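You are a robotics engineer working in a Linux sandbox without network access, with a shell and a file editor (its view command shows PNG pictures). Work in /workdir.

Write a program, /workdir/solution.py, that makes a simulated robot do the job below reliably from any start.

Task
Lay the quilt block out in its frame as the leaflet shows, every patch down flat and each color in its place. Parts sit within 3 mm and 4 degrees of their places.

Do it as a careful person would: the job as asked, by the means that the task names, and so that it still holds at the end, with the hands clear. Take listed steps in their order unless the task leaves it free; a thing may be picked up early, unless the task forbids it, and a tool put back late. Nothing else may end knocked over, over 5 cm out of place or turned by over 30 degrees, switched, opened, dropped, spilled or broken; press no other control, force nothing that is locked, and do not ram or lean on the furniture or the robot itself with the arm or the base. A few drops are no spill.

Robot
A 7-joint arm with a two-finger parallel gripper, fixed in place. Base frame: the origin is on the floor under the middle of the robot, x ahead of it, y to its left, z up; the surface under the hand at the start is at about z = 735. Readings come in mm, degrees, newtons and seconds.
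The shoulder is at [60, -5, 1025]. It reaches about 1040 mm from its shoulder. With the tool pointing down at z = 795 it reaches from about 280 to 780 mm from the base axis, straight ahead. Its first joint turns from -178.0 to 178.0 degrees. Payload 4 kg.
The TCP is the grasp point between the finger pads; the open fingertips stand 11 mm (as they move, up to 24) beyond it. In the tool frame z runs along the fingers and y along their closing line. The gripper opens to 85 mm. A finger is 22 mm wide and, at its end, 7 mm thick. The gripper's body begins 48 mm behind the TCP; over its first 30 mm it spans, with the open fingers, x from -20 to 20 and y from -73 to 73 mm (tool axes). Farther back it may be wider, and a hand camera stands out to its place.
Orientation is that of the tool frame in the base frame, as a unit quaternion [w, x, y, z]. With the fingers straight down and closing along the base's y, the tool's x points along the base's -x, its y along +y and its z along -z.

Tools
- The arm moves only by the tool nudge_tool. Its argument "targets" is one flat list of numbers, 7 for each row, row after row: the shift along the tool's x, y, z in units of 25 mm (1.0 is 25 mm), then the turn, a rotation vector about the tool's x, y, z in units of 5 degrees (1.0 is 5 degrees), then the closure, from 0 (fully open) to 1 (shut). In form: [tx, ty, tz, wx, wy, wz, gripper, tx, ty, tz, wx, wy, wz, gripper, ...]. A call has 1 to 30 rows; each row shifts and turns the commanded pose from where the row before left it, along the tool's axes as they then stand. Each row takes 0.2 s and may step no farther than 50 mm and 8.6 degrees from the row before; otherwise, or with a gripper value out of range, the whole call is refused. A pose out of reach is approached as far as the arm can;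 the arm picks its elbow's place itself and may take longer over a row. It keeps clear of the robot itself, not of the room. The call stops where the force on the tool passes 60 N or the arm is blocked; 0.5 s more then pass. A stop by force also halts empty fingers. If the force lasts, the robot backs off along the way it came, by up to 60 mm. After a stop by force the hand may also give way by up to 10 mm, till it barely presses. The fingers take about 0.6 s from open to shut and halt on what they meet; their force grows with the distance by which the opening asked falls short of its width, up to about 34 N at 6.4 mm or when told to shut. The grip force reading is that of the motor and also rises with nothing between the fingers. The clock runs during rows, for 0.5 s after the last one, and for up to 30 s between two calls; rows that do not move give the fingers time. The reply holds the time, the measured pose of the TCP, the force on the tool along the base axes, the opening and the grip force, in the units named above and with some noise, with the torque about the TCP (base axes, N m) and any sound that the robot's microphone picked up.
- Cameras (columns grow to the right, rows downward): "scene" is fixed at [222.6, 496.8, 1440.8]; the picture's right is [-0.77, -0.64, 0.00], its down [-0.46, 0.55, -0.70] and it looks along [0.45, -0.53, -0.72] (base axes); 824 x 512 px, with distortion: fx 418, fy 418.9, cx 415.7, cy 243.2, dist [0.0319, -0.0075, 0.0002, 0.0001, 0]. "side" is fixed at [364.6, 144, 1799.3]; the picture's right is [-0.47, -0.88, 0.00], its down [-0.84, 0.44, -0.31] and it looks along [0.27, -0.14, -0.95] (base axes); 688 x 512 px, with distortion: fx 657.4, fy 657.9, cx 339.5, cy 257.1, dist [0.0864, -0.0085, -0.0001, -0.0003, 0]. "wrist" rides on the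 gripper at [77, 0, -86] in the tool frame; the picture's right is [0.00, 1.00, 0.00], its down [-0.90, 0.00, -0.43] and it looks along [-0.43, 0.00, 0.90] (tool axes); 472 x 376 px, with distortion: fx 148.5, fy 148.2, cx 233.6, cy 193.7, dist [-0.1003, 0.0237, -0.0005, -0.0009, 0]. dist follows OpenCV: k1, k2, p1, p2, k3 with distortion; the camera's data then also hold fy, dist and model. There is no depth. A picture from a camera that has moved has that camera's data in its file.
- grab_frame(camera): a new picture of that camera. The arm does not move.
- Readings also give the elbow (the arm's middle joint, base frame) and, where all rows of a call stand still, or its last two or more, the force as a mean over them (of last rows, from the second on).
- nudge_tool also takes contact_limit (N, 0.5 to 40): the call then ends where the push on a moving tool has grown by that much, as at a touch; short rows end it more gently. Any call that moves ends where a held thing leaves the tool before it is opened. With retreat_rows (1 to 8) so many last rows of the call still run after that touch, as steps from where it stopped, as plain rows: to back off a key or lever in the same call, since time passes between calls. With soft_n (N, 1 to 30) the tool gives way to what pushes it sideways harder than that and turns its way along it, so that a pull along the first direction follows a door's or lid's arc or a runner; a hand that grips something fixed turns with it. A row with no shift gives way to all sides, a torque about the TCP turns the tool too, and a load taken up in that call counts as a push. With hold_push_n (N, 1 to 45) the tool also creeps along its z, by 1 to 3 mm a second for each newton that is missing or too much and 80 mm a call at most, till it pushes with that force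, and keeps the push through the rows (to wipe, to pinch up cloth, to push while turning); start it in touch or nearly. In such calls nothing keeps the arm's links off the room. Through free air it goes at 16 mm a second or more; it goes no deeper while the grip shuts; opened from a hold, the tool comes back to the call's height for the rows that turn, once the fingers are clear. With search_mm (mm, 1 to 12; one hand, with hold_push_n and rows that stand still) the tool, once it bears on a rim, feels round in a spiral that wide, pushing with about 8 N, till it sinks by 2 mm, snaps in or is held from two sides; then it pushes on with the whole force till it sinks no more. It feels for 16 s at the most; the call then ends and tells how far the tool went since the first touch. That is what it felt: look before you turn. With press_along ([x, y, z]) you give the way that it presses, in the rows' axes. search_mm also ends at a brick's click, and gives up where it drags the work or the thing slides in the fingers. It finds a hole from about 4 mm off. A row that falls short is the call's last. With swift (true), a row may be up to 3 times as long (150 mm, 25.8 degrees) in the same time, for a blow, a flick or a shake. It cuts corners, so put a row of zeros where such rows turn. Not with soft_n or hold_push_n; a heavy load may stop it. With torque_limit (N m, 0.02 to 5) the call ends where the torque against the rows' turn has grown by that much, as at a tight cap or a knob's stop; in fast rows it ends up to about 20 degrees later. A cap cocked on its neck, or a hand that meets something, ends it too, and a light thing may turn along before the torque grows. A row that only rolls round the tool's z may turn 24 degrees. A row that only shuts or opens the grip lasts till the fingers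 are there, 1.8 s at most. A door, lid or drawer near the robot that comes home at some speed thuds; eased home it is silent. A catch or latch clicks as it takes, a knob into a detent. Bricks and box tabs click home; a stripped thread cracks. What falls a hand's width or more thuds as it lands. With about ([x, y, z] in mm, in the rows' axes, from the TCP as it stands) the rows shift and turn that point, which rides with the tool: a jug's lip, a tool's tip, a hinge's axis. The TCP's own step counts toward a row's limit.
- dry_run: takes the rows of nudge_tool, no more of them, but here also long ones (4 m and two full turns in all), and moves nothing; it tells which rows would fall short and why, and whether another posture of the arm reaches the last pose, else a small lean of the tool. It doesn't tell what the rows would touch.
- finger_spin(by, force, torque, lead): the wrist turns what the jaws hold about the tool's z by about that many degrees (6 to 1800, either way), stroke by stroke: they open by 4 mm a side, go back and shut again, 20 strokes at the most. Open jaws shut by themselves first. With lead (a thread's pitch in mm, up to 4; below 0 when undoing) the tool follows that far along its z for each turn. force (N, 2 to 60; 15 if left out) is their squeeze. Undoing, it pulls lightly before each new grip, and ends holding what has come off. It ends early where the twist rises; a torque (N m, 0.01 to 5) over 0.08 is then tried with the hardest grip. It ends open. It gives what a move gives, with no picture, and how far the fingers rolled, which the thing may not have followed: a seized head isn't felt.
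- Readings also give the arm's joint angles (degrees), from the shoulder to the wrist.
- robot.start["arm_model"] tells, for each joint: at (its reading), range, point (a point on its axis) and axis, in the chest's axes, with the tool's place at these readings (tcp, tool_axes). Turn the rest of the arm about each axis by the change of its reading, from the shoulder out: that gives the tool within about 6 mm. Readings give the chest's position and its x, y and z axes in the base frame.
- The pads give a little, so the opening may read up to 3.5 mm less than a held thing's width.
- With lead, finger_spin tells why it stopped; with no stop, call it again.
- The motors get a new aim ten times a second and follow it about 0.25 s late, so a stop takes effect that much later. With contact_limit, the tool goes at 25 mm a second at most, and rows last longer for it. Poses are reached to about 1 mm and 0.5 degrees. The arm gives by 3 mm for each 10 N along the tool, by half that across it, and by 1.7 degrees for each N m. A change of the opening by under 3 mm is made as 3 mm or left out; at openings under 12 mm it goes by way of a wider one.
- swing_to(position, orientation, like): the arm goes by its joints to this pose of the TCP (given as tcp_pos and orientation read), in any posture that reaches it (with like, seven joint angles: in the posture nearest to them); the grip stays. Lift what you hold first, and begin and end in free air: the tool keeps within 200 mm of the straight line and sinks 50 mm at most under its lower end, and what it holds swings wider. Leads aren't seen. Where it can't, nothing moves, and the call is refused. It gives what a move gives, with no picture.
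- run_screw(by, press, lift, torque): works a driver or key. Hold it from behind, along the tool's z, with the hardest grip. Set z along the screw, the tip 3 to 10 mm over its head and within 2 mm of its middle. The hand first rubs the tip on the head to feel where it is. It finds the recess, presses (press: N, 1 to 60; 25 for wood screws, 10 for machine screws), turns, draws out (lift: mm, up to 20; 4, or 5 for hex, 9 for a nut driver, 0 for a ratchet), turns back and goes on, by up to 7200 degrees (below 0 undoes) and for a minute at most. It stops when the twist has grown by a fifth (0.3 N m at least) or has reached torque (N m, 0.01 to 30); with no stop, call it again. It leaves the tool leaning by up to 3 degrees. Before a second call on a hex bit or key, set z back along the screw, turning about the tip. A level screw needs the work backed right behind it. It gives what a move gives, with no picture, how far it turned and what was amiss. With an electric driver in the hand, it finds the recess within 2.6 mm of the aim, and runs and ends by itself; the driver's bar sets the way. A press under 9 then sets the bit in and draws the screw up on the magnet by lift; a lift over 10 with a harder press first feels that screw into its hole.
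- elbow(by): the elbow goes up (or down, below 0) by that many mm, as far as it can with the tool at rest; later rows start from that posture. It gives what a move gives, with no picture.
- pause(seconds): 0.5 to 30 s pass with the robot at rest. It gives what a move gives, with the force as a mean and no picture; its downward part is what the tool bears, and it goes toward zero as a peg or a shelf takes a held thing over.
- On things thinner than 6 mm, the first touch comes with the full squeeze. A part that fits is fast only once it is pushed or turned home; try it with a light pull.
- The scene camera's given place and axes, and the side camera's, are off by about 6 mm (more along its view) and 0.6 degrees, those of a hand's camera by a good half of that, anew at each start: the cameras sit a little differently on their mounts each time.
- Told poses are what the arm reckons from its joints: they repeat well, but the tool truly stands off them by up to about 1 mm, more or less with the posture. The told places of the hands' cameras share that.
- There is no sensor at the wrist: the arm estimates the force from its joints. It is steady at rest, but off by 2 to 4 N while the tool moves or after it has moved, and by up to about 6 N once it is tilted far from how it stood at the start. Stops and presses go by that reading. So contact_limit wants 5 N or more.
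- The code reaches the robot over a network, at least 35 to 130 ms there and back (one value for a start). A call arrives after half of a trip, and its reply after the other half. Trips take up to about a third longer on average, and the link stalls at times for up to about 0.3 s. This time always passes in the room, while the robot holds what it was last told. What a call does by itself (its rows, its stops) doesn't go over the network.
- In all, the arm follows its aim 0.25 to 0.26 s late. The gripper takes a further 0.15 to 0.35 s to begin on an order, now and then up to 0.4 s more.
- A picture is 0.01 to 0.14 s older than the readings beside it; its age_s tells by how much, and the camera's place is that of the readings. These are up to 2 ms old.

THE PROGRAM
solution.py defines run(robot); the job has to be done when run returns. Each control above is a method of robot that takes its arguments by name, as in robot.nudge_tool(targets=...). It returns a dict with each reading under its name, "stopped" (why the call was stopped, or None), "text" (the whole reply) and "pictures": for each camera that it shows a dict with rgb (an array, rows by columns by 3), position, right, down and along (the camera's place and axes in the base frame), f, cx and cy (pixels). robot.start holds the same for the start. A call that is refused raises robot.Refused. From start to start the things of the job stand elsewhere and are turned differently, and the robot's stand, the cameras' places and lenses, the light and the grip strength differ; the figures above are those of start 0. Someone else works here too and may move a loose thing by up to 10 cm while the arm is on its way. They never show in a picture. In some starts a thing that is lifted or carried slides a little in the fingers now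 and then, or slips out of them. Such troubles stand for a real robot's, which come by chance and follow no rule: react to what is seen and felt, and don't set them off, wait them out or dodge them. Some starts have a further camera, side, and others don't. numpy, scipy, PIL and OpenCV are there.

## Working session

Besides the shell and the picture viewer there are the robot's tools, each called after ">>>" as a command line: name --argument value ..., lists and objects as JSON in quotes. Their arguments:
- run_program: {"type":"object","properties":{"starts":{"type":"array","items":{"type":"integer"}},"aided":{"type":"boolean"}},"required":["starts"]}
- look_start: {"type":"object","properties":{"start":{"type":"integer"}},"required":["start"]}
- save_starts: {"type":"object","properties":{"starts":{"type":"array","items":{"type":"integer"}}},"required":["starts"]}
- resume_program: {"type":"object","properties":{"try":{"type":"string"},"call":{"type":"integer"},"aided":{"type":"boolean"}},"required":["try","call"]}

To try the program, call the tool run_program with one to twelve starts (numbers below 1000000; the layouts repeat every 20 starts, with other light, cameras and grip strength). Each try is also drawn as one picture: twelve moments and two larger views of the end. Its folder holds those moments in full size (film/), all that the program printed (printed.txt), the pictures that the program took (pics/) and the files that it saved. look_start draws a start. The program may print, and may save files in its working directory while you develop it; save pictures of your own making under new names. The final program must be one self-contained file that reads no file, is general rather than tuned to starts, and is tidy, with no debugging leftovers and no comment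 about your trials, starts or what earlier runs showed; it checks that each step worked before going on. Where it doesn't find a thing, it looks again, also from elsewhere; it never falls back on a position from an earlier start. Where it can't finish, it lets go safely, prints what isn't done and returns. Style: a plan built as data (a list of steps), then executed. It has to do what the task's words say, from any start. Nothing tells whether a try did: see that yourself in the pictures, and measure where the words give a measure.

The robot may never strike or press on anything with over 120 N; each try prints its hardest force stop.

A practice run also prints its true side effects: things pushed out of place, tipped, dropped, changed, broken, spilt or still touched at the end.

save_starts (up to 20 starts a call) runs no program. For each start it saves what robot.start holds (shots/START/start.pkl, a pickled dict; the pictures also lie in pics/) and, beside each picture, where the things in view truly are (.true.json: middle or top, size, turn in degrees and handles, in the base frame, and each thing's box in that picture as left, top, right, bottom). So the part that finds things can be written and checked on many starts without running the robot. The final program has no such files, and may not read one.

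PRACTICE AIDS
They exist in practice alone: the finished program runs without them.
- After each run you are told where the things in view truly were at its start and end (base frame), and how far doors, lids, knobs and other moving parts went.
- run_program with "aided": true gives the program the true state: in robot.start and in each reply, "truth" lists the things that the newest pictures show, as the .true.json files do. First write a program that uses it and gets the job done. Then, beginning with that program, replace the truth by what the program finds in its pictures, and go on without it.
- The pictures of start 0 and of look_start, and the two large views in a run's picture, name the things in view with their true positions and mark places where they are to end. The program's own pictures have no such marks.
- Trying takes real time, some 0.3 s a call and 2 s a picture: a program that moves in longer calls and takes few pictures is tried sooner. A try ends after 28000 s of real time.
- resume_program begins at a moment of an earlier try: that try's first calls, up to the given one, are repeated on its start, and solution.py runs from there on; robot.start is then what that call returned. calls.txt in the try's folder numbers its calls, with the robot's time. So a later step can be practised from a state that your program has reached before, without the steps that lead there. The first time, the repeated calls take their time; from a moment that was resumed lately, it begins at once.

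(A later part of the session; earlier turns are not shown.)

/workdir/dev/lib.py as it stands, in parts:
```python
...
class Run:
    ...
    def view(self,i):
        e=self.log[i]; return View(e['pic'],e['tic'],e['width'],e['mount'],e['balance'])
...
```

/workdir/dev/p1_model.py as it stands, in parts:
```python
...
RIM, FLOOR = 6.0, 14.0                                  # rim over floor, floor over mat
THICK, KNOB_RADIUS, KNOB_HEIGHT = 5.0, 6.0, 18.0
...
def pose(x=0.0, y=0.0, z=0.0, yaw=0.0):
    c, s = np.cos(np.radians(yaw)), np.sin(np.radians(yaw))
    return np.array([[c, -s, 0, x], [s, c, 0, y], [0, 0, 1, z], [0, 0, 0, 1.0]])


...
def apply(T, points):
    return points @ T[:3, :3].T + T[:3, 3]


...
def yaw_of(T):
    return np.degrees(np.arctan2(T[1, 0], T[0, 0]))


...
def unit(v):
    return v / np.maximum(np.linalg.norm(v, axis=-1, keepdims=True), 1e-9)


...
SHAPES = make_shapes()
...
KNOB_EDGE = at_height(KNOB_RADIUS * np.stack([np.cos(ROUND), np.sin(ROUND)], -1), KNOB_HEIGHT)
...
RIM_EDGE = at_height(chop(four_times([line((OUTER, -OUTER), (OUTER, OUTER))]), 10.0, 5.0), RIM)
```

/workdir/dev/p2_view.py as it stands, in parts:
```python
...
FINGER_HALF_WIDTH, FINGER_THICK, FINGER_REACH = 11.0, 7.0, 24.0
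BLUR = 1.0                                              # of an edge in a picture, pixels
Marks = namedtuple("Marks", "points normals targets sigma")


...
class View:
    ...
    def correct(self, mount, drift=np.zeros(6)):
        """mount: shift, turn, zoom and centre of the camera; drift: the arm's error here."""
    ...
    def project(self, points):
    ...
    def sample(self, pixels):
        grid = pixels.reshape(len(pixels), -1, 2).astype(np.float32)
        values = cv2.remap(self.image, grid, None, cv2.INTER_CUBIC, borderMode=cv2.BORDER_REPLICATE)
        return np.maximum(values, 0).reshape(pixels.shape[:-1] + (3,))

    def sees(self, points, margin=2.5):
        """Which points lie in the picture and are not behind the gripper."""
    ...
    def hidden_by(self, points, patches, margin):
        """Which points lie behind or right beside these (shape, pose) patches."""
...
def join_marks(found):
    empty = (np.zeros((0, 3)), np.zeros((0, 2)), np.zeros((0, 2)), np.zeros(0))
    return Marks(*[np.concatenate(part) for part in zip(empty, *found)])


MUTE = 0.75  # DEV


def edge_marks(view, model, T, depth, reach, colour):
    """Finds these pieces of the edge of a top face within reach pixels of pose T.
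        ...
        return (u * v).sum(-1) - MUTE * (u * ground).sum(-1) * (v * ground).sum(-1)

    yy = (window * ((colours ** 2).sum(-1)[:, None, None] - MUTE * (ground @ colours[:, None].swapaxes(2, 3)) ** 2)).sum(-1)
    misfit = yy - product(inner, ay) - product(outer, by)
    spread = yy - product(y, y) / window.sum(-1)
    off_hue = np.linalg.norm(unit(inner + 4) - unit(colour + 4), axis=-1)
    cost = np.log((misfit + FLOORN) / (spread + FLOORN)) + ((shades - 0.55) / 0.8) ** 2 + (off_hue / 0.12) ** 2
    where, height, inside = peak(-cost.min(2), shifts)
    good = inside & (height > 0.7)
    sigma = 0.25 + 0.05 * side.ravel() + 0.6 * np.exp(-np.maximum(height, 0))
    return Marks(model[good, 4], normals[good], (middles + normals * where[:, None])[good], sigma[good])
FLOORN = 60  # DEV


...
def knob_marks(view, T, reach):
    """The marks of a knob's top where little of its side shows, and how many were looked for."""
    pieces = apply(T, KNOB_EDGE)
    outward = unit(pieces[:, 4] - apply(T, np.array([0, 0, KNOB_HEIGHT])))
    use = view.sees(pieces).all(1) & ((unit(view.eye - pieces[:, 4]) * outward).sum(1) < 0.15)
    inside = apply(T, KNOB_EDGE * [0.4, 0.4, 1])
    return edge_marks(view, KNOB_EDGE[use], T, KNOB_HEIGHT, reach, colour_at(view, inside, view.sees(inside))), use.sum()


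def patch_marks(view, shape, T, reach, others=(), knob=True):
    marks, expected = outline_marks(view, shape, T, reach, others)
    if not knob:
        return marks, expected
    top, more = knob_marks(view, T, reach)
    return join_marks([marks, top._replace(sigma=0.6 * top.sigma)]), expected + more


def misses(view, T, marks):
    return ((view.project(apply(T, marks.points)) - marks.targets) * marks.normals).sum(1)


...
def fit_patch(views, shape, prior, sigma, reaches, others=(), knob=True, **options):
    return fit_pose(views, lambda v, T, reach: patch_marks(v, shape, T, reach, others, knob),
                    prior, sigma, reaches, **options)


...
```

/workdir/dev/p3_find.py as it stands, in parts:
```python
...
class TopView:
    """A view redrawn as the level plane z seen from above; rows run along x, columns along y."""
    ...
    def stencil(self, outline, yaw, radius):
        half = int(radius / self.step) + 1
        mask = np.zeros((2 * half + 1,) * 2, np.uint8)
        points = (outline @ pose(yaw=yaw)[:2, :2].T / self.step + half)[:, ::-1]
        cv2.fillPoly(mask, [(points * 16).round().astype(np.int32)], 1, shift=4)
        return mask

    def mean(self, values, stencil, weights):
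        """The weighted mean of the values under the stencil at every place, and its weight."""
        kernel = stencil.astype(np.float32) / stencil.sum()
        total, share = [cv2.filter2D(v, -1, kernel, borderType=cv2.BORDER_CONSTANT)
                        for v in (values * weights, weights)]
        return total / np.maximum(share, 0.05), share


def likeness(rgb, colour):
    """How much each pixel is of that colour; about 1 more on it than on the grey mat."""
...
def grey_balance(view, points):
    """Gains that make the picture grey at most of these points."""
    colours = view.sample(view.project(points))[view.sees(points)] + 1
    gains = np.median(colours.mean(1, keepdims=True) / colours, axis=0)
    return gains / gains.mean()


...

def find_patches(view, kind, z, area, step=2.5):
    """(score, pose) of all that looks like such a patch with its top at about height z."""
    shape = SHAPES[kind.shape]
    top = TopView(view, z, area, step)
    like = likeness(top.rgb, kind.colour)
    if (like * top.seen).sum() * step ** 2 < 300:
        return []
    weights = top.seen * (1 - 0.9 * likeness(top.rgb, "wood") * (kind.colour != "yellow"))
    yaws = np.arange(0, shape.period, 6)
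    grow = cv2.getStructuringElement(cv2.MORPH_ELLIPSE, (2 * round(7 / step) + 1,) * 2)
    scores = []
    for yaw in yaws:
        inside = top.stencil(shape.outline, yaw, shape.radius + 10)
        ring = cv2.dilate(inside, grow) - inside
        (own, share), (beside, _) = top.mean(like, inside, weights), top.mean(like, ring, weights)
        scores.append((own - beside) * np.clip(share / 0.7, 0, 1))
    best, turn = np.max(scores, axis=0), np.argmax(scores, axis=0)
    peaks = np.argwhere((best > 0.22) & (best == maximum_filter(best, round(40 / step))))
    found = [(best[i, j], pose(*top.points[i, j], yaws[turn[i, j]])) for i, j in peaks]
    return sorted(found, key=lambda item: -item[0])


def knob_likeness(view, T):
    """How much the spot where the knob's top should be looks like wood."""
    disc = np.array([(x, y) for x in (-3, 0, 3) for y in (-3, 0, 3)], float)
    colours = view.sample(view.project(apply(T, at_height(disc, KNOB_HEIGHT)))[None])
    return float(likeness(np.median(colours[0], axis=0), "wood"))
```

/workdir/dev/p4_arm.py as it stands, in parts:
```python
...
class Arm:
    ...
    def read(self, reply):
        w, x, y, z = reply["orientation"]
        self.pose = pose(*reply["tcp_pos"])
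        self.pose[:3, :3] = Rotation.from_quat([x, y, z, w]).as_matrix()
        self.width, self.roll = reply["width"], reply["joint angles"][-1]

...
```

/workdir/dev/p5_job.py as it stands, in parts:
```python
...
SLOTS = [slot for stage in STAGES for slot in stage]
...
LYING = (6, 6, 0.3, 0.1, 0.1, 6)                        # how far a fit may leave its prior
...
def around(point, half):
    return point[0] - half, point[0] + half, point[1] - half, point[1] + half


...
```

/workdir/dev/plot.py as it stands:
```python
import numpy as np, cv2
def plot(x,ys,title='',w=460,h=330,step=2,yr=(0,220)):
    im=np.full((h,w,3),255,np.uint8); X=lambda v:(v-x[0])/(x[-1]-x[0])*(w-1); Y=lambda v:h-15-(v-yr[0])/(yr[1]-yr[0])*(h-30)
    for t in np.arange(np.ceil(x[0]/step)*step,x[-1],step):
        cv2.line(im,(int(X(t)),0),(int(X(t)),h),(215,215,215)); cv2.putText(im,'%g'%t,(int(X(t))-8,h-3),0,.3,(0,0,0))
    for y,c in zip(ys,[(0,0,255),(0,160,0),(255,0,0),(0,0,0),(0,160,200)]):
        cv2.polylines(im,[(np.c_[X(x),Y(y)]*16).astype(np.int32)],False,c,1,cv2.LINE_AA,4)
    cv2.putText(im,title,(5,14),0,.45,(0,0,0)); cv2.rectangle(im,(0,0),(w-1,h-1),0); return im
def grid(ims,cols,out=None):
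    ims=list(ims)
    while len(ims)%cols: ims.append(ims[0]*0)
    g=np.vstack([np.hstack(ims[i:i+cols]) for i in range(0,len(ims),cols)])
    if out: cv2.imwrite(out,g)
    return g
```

View /workdir/v/a.png

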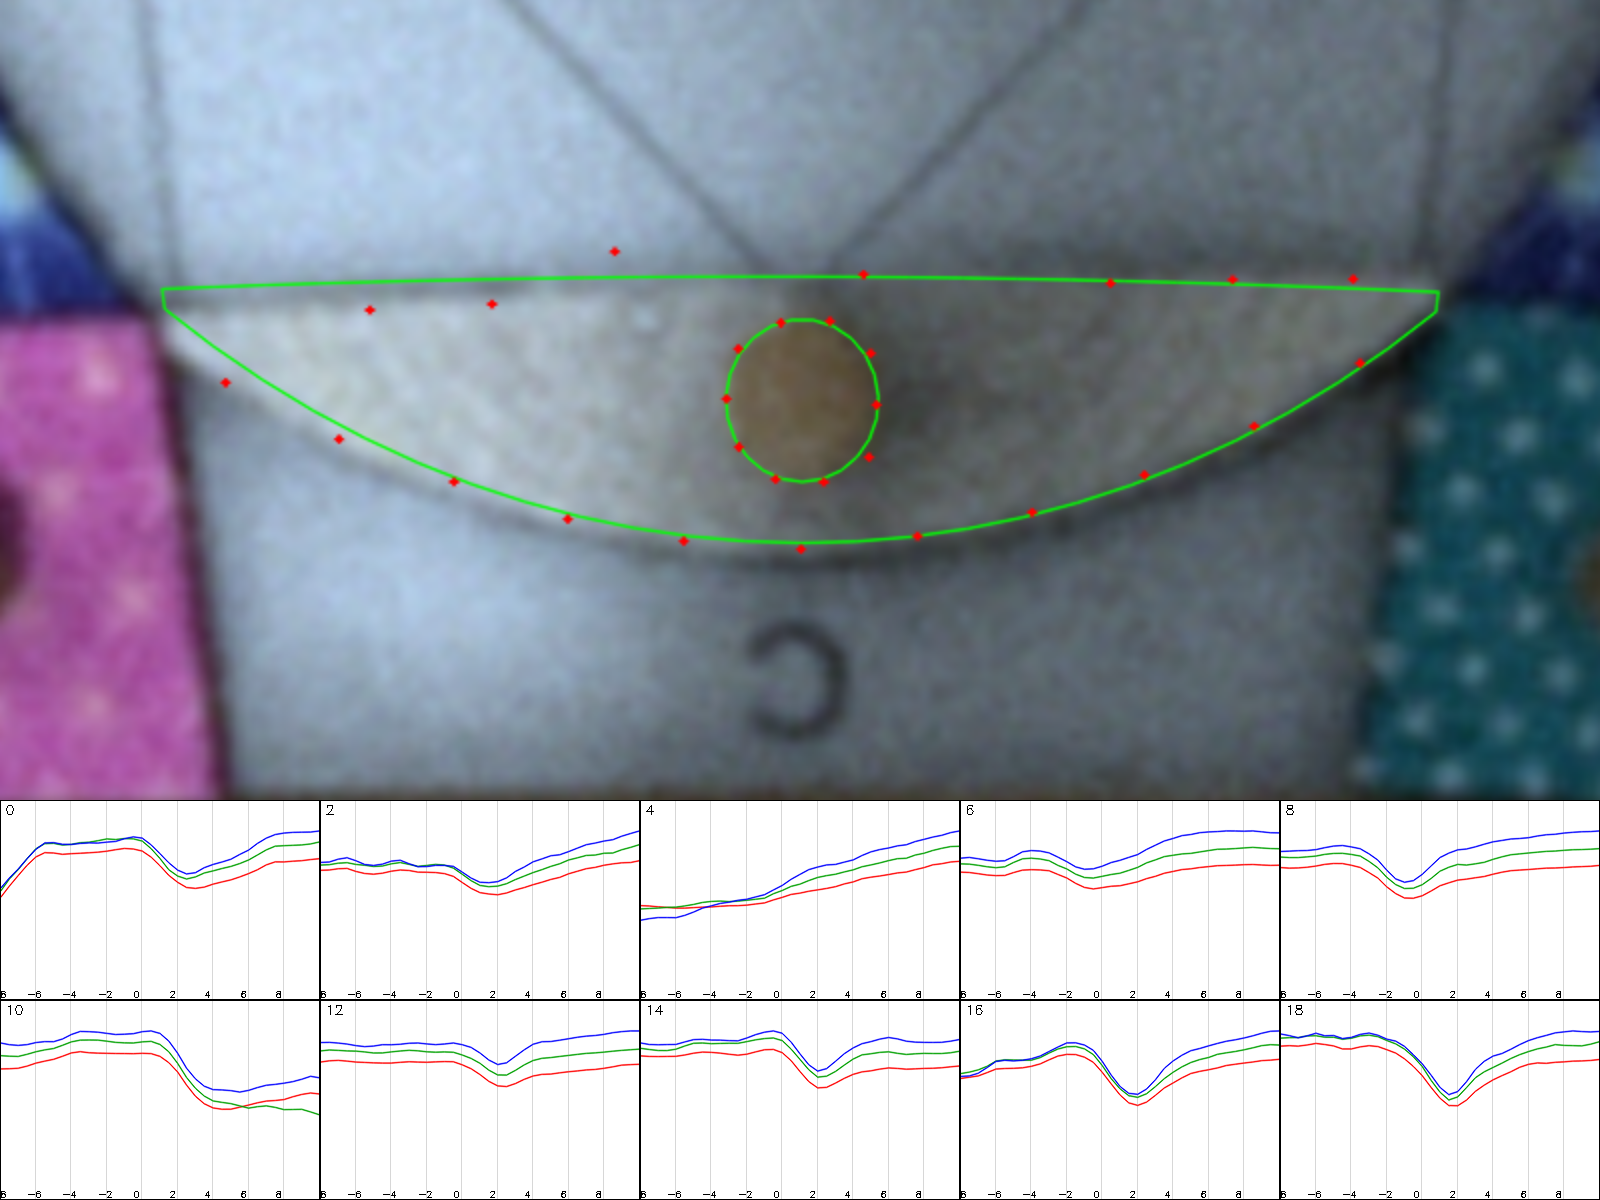

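```bash
cd /workdir/dev; python3 - <<'E'
s=open('p2_view.py').read()
s=s.replace("MUTE = 0.75  # DEV\n\n\n","").replace("FLOORN = 60  # DEV\n","").replace("FLOORN","30")
s=s.replace("BLUR = 1.0                                              # of an edge in a picture, pixels\n","BLUR = 1.0                                              # of an edge in a picture, pixels\nMUTE = 0.9                                              # how little the background's brightness counts\n")
s=s.replace("""    good = inside & (height > 0.7)
    sigma = 0.25 + 0.05 * side.ravel()""","""    good = inside & (height > 0.7)
    where -= 0.12 + 0.15 * side.ravel()                 # the edge is rounded and catches light
    sigma = 0.25 + 0.05 * side.ravel()""")
s=s.replace("""    top, more = knob_marks(view, T, reach)
    return join_marks([marks, top._replace(sigma=0.6 * top.sigma)]), expected + more""","""    top, more = knob_marks(view, T, reach)
    return join_marks([marks, top]), expected + more""")
open('p2_view.py','w').write(s)
E
cat > t11.py <<'E'
import lib
from lib import *
R=Run('004')
v=R.view(1); v.correct(R.log[6]['mount']); F=R.log[6]['frame']
for k in (1.1,1.2,1.3,1.4): print(k,grey_balance(v,apply(F,RIM_EDGE*[k,k,0]-[0,0,FLOOR])))
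bal=grey_balance(v,apply(F,RIM_EDGE*[1.3,1.3,0]-[0,0,FLOOR]))
for e in R.log: e['balance']=bal
for i in (6,7,8,13,14,23,50,212,332):
    v=R.view(i)
    for f in R.fits:
        if f['ids']==[i] and f['fit'][1]>.76:
            sh=SHAPES[f['shape']]; g=fit_patch([v],sh,f['fit'][0],LYING,(4,2)); T=g.pose
            m,n=knob_marks(v,T,2); ok=(abs(misses(v,T,m))<.8).sum()
            c=np.median(v.sample(v.project(apply(T,KNOB_EDGE*[.4,.4,1]))).reshape(-1,3),0); r,gg,b=np.log(c+8)
            print(i,'%-14s'%sh.name,T[:2,3].round(),'share %.2f'%g.share,'knob %d/%d'%(ok,n),c.round(),'hue %.0f str %.2f like %.2f'%(np.degrees(np.arctan2(b-gg,r-gg)),np.hypot(r-gg,b-gg),knob_likeness(v,T)))
v=R.view(7); top=TopView(v,749,(400,860,-330,330),1.5)
ims=[np.clip(top.rgb[...,::-1]*1.3,0,255).astype(np.uint8)]+[cv2.cvtColor((np.clip(likeness(top.rgb,c),0,1)*255*top.seen).astype(np.uint8),cv2.COLOR_GRAY2BGR) for c in ('navy','cream','wood','teal','pink')]
grid([i[::-1,::-1] for i in ims],3,'/workdir/v/a.png')
E
python3 t11.py
```

```text
1.1 [0.82 0.98 1.2 ]
1.2 [0.96 1.   1.04]
1.3 [0.96 1.   1.05]
1.4 [0.95 1.   1.05]
6 triangle       [664. 324.] share 0.96 knob 9/10 [157. 126.  89.] hue -58 str 0.39 like 1.00
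6 triangle       [545. 330.] share 0.90 knob 4/6 [158. 132. 102.] hue -55 str 0.29 like 0.99
6 arch           [753. 213.] share 0.87 knob 4/6 [104.  80.  55.] hue -56 str 0.42 like 1.00
6 arch           [679. 214.] share 0.91 knob 7/7 [98. 77. 54.] hue -56 str 0.39 like 1.00
6 corner square  [749. 333.] share 0.74 knob 2/7 [118.  87.  58.] hue -52 str 0.46 like 1.00
6 corner square  [680. 393.] share 0.89 knob 4/6 [165. 132.  92.] hue -58 str 0.39 like 1.00
6 curve          [530. 216.] share 1.00 knob 6/6 [154. 125.  97.] hue -50 str 0.31 like 1.00
6 curve          [594. 215.] share 0.96 knob 6/7 [139. 112.  82.] hue -55 str 0.35 like 1.00
7 arch           [755. 213.] share 0.77 knob 1/6 [141. 110.  74.] hue -57 str 0.43 like 1.00
7 arch           [ 752. -217.] share 0.70 knob 1/6 [133. 101.  66.] hue -57 str 0.46 like 1.00
7 arch           [681. 213.] share 0.81 knob 2/5 [151. 125.  92.] hue -59 str 0.34 like 1.00
7 arch           [ 677. -216.] share 0.78 knob 2/6 [133. 104.  72.] hue -56 str 0.41 like 1.00
8 large square   [ 740. -361.] share 0.88 knob 3/6 [94. 71. 48.] hue -55 str 0.43 like 1.00
8 arch           [ 754. -216.] share 0.90 knob 5/6 [130. 101.  66.] hue -58 str 0.45 like 1.00
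8 arch           [ 679. -216.] share 0.91 knob 6/7 [132. 103.  73.] hue -53 str 0.39 like 1.00
8 corner square  [ 633. -395.] share 0.94 knob 6/6 [105.  81.  54.] hue -57 str 0.44 like 1.00
8 corner square  [ 639. -325.] share 1.00 knob 10/10 [82. 64. 43.] hue -57 str 0.41 like 1.00
8 triangle       [ 543. -329.] share 0.90 knob 4/6 [114.  87.  64.] hue -49 str 0.38 like 1.00
8 triangle       [ 523. -400.] share 0.73 knob 0/6 [136. 101.  75.] hue -44 str 0.39 like 1.00
8 curve          [ 595. -216.] share 0.96 knob 6/7 [138. 113.  88.] hue -52 str 0.30 like 1.00
8 curve          [ 530. -215.] share 1.00 knob 6/6 [116.  94.  71.] hue -52 str 0.33 like 1.00
13 large square   [ 741. -361.] share 0.79 knob 2/10 [132. 103.  71.] hue -55 str 0.41 like 1.00
13 corner square  [ 634. -395.] share 1.00 knob 6/6 [113.  92.  69.] hue -54 str 0.32 like 1.00
13 corner square  [ 639. -325.] share 1.00 knob 6/6 [127. 108.  87.] hue -53 str 0.25 like 0.46
13 triangle       [ 524. -399.] share 0.95 knob 6/6 [108.  83.  64.] hue -44 str 0.33 like 1.00
14 corner square  [ 640. -325.] share 0.84 knob 4/7 [140. 112.  81.] hue -56 str 0.37 like 1.00
14 corner square  [ 634. -395.] share 1.00 knob 10/10 [77. 58. 36.] hue -59 str 0.48 like 1.00
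23 corner square  [749. 334.] share 1.00 knob 10/10 [81. 60. 38.] hue -55 str 0.47 like 1.00
23 corner square  [680. 394.] share 0.89 knob 4/6 [156. 125.  89.] hue -57 str 0.37 like 1.00
50 arch           [679. 214.] share 0.93 knob 4/6 [166. 140. 109.] hue -56 str 0.29 like 1.00
212 curve          [595. 214.] share 0.97 knob 9/10 [109.  84.  58.] hue -53 str 0.41 like 1.00
212 curve          [530. 215.] share 0.96 knob 6/6 [106.  84.  62.] hue -51 str 0.34 like 1.00
332 large square   [ 741. -361.] share 0.95 knob 8/10 [82. 64. 42.] hue -59 str 0.43 like 1.00
332 large square   [ 741. -361.] share 0.95 knob 8/10 [82. 64. 42.] hue -59 str 0.43 like 1.00
```

View /workdir/v/a.png

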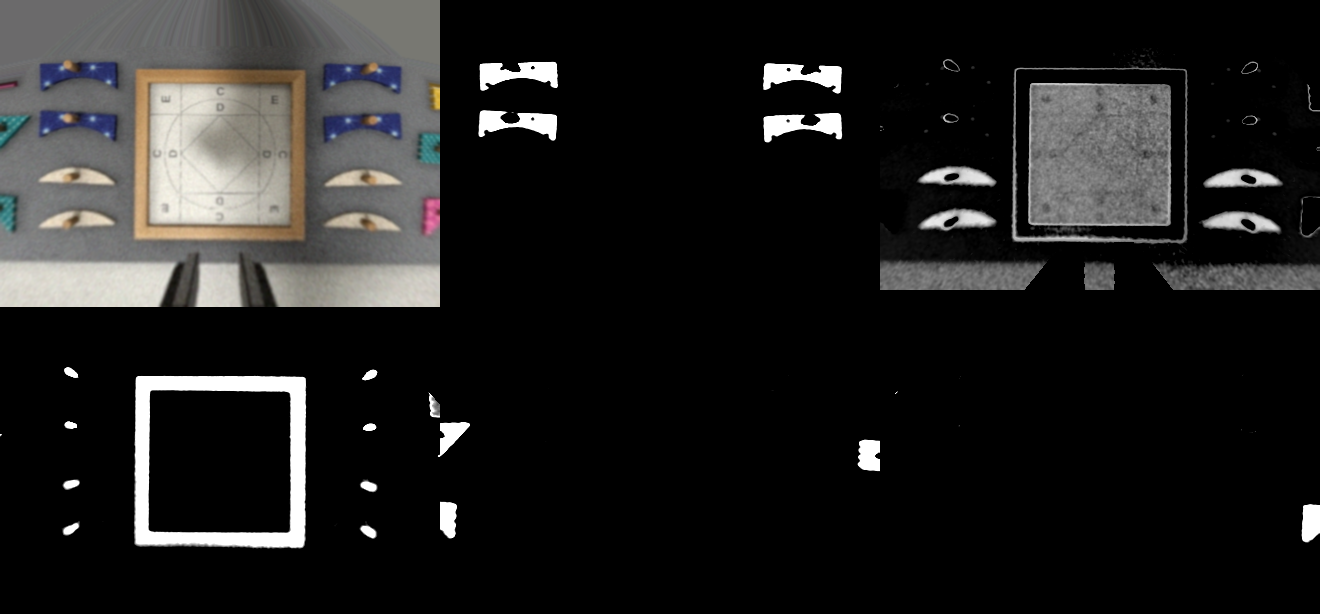

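```bash
cd /workdir/dev; python3 - <<'E'
s=open('p2_view.py').read()
s=s.replace('''    use = view.sees(pieces).all(1) & ((unit(view.eye - pieces[:, 4]) * outward).sum(1) < 0.15)
''','''    use = view.sees(pieces).all(1) & ((unit(view.eye - pieces[:, 4]) * outward).sum(1) < 0.15)
    use &= np.linalg.norm(view.eye - T[:3, 3]) < 200
''')
s=s.replace('"""The marks of a knob\'s top where little of its side shows, and how many were looked for."""','"""The marks of a near knob\'s top where little of its side shows, and how many were looked for."""')
open('p2_view.py','w').write(s)

s=open('p3_find.py').read()
a=s.index('def find_patches')
s=s[:a]+'''def find_knobs(view, z, area, step, known):
    """For each place in the area, how much the level z looks like the top of an unknown knob."""
    top = TopView(view, z, area, step)
    wood = likeness(top.rgb, "wood") * ~view.hidden_by(top.points, known, 0)
    disc, inner, outer = [top.stencil(unit(KNOB_EDGE[..., :2].reshape(-1, 2)) * r, 0, 20) for r in (3, 14, 19)]
    return top.mean(wood, disc, top.seen)[0] - 2.5 * top.mean(wood, outer - inner, top.seen)[0]


def find_patches(view, kind, z, area, known=(), slack=5.0, step=2.5):
    """(score, pose) of all that looks like such a patch with its top at about height z.

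    The known patches are left out; a knob has to show within slack of where it belongs."""
    shape = SHAPES[kind.shape]
    top = TopView(view, z, area, step)
    like = likeness(top.rgb, kind.colour)
    weights = top.seen * ~view.hidden_by(top.points, known, 0)
    if (like * weights).sum() * step ** 2 < 300:
        return []
    weights *= 1 - 0.9 * likeness(top.rgb, "wood") * (kind.colour != "yellow")
    yaws = np.arange(0, shape.period, 6)
    grow = cv2.getStructuringElement(cv2.MORPH_ELLIPSE, (2 * round(7 / step) + 1,) * 2)
    scores = []
    for yaw in yaws:
        inside = top.stencil(shape.outline, yaw, shape.radius + 10)
        ring = cv2.dilate(inside, grow) - inside
        (own, share), (beside, _) = top.mean(like, inside, weights), top.mean(like, ring, weights)
        scores.append((own - beside) * np.clip(share / 0.7, 0, 1))
    knobs = maximum_filter(find_knobs(view, z + KNOB_HEIGHT, area, step, known), 2 * round(slack / step) + 1)
    best, turn = np.max(scores, axis=0) * np.clip(0.4 + 1.5 * knobs, 0.4, 1), np.argmax(scores, axis=0)
    peaks = np.argwhere((best > 0.22) & (best == maximum_filter(best, round(40 / step))))
    found = [(best[i, j], pose(*top.points[i, j], yaws[turn[i, j]])) for i, j in peaks]
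    return sorted(found, key=lambda item: -item[0])
'''
open('p3_find.py','w').write(s)
E
cat > t12.py <<'E'
import lib
from lib import *
R=Run('004')
bal=np.array([.96,1,1.05])
for e in R.log: e['balance']=bal
kinds=sorted(set(s.kind for s in SLOTS))
t=time.time()
for i in (6,7,8):
    v=R.view(i)
    for k in kinds:
        for sc,T in find_patches(v,k,749,around(v.eye,260))[:8]:
            g=fit_patch([v],SHAPES[k.shape],T,LYING,(4,2))
            print(i,'%-22s'%' '.join(k),g.pose[:2,3].round(),'%4.0f'%yaw_of(g.pose),'score %.2f share %.2f n %d'%(sc,g.share,g.count))
print(time.time()-t)
E
python3 t12.py
```

```text
6 arch navy              [753. 213.]    1 score 0.81 share 0.92 n 22
6 arch navy              [679. 214.]   -3 score 0.81 share 0.88 n 23
6 corner square pink     [749. 333.]    5 score 0.86 share 1.00 n 12
6 corner square pink     [680. 393.]   -7 score 0.86 share 1.00 n 12
6 corner square teal     [661. 320.]    1 score 0.56 share 0.50 n 6
6 corner square teal     [542. 333.]   -4 score 0.56 share 0.50 n 6
6 curve cream            [530. 217.]    3 score 0.62 share 1.00 n 15
6 curve cream            [594. 214.]   -3 score 0.62 share 1.00 n 20
6 triangle pink          [677. 391.]  173 score 0.70 share 0.73 n 11
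6 triangle pink          [746. 330.] -176 score 0.68 share 0.73 n 11
6 triangle teal          [665. 323.]    1 score 0.83 share 1.00 n 17
6 triangle teal          [545. 330.]  -93 score 0.79 share 1.00 n 15
7 arch navy              [755. 213.]    1 score 0.80 share 0.92 n 22
7 arch navy              [ 752. -216.]   -2 score 0.80 share 0.83 n 20
7 arch navy              [ 677. -216.]    2 score 0.79 share 0.88 n 23
7 arch navy              [680. 213.]   -3 score 0.78 share 0.88 n 23
7 curve cream            [ 593. -215.]    2 score 0.65 share 1.00 n 19
7 curve cream            [596. 213.]   -2 score 0.65 share 1.00 n 19
7 curve cream            [ 528. -214.]   -3 score 0.60 share 1.00 n 18
7 curve cream            [532. 214.]    3 score 0.58 share 1.00 n 18
8 arch navy              [ 754. -216.]   -2 score 0.84 share 0.92 n 22
8 arch navy              [ 679. -216.]    3 score 0.79 share 0.92 n 24
8 corner square pink     [ 526. -397.]    2 score 0.60 share 0.50 n 6
8 corner square pink     [ 540. -332.]   -3 score 0.58 share 0.50 n 6
8 corner square teal     [ 633. -395.]    3 score 0.86 share 1.00 n 12
8 corner square teal     [ 639. -325.]   -4 score 0.83 share 1.00 n 12
8 curve cream            [ 595. -215.]    1 score 0.66 share 1.00 n 20
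8 curve cream            [ 530. -216.]   -4 score 0.56 share 1.00 n 15
8 large square yellow    [ 740. -361.]   49 score 0.37 share 1.00 n 20
8 triangle pink          [ 543. -329.]   -2 score 0.81 share 1.00 n 15
8 triangle pink          [ 523. -400.] -178 score 0.72 share 1.00 n 16
8 triangle teal          [ 636. -398.]  -87 score 0.63 share 0.53 n 9
8 triangle teal          [ 642. -322.]   -4 score 0.61 share 0.59 n 10
5.308979272842407
```

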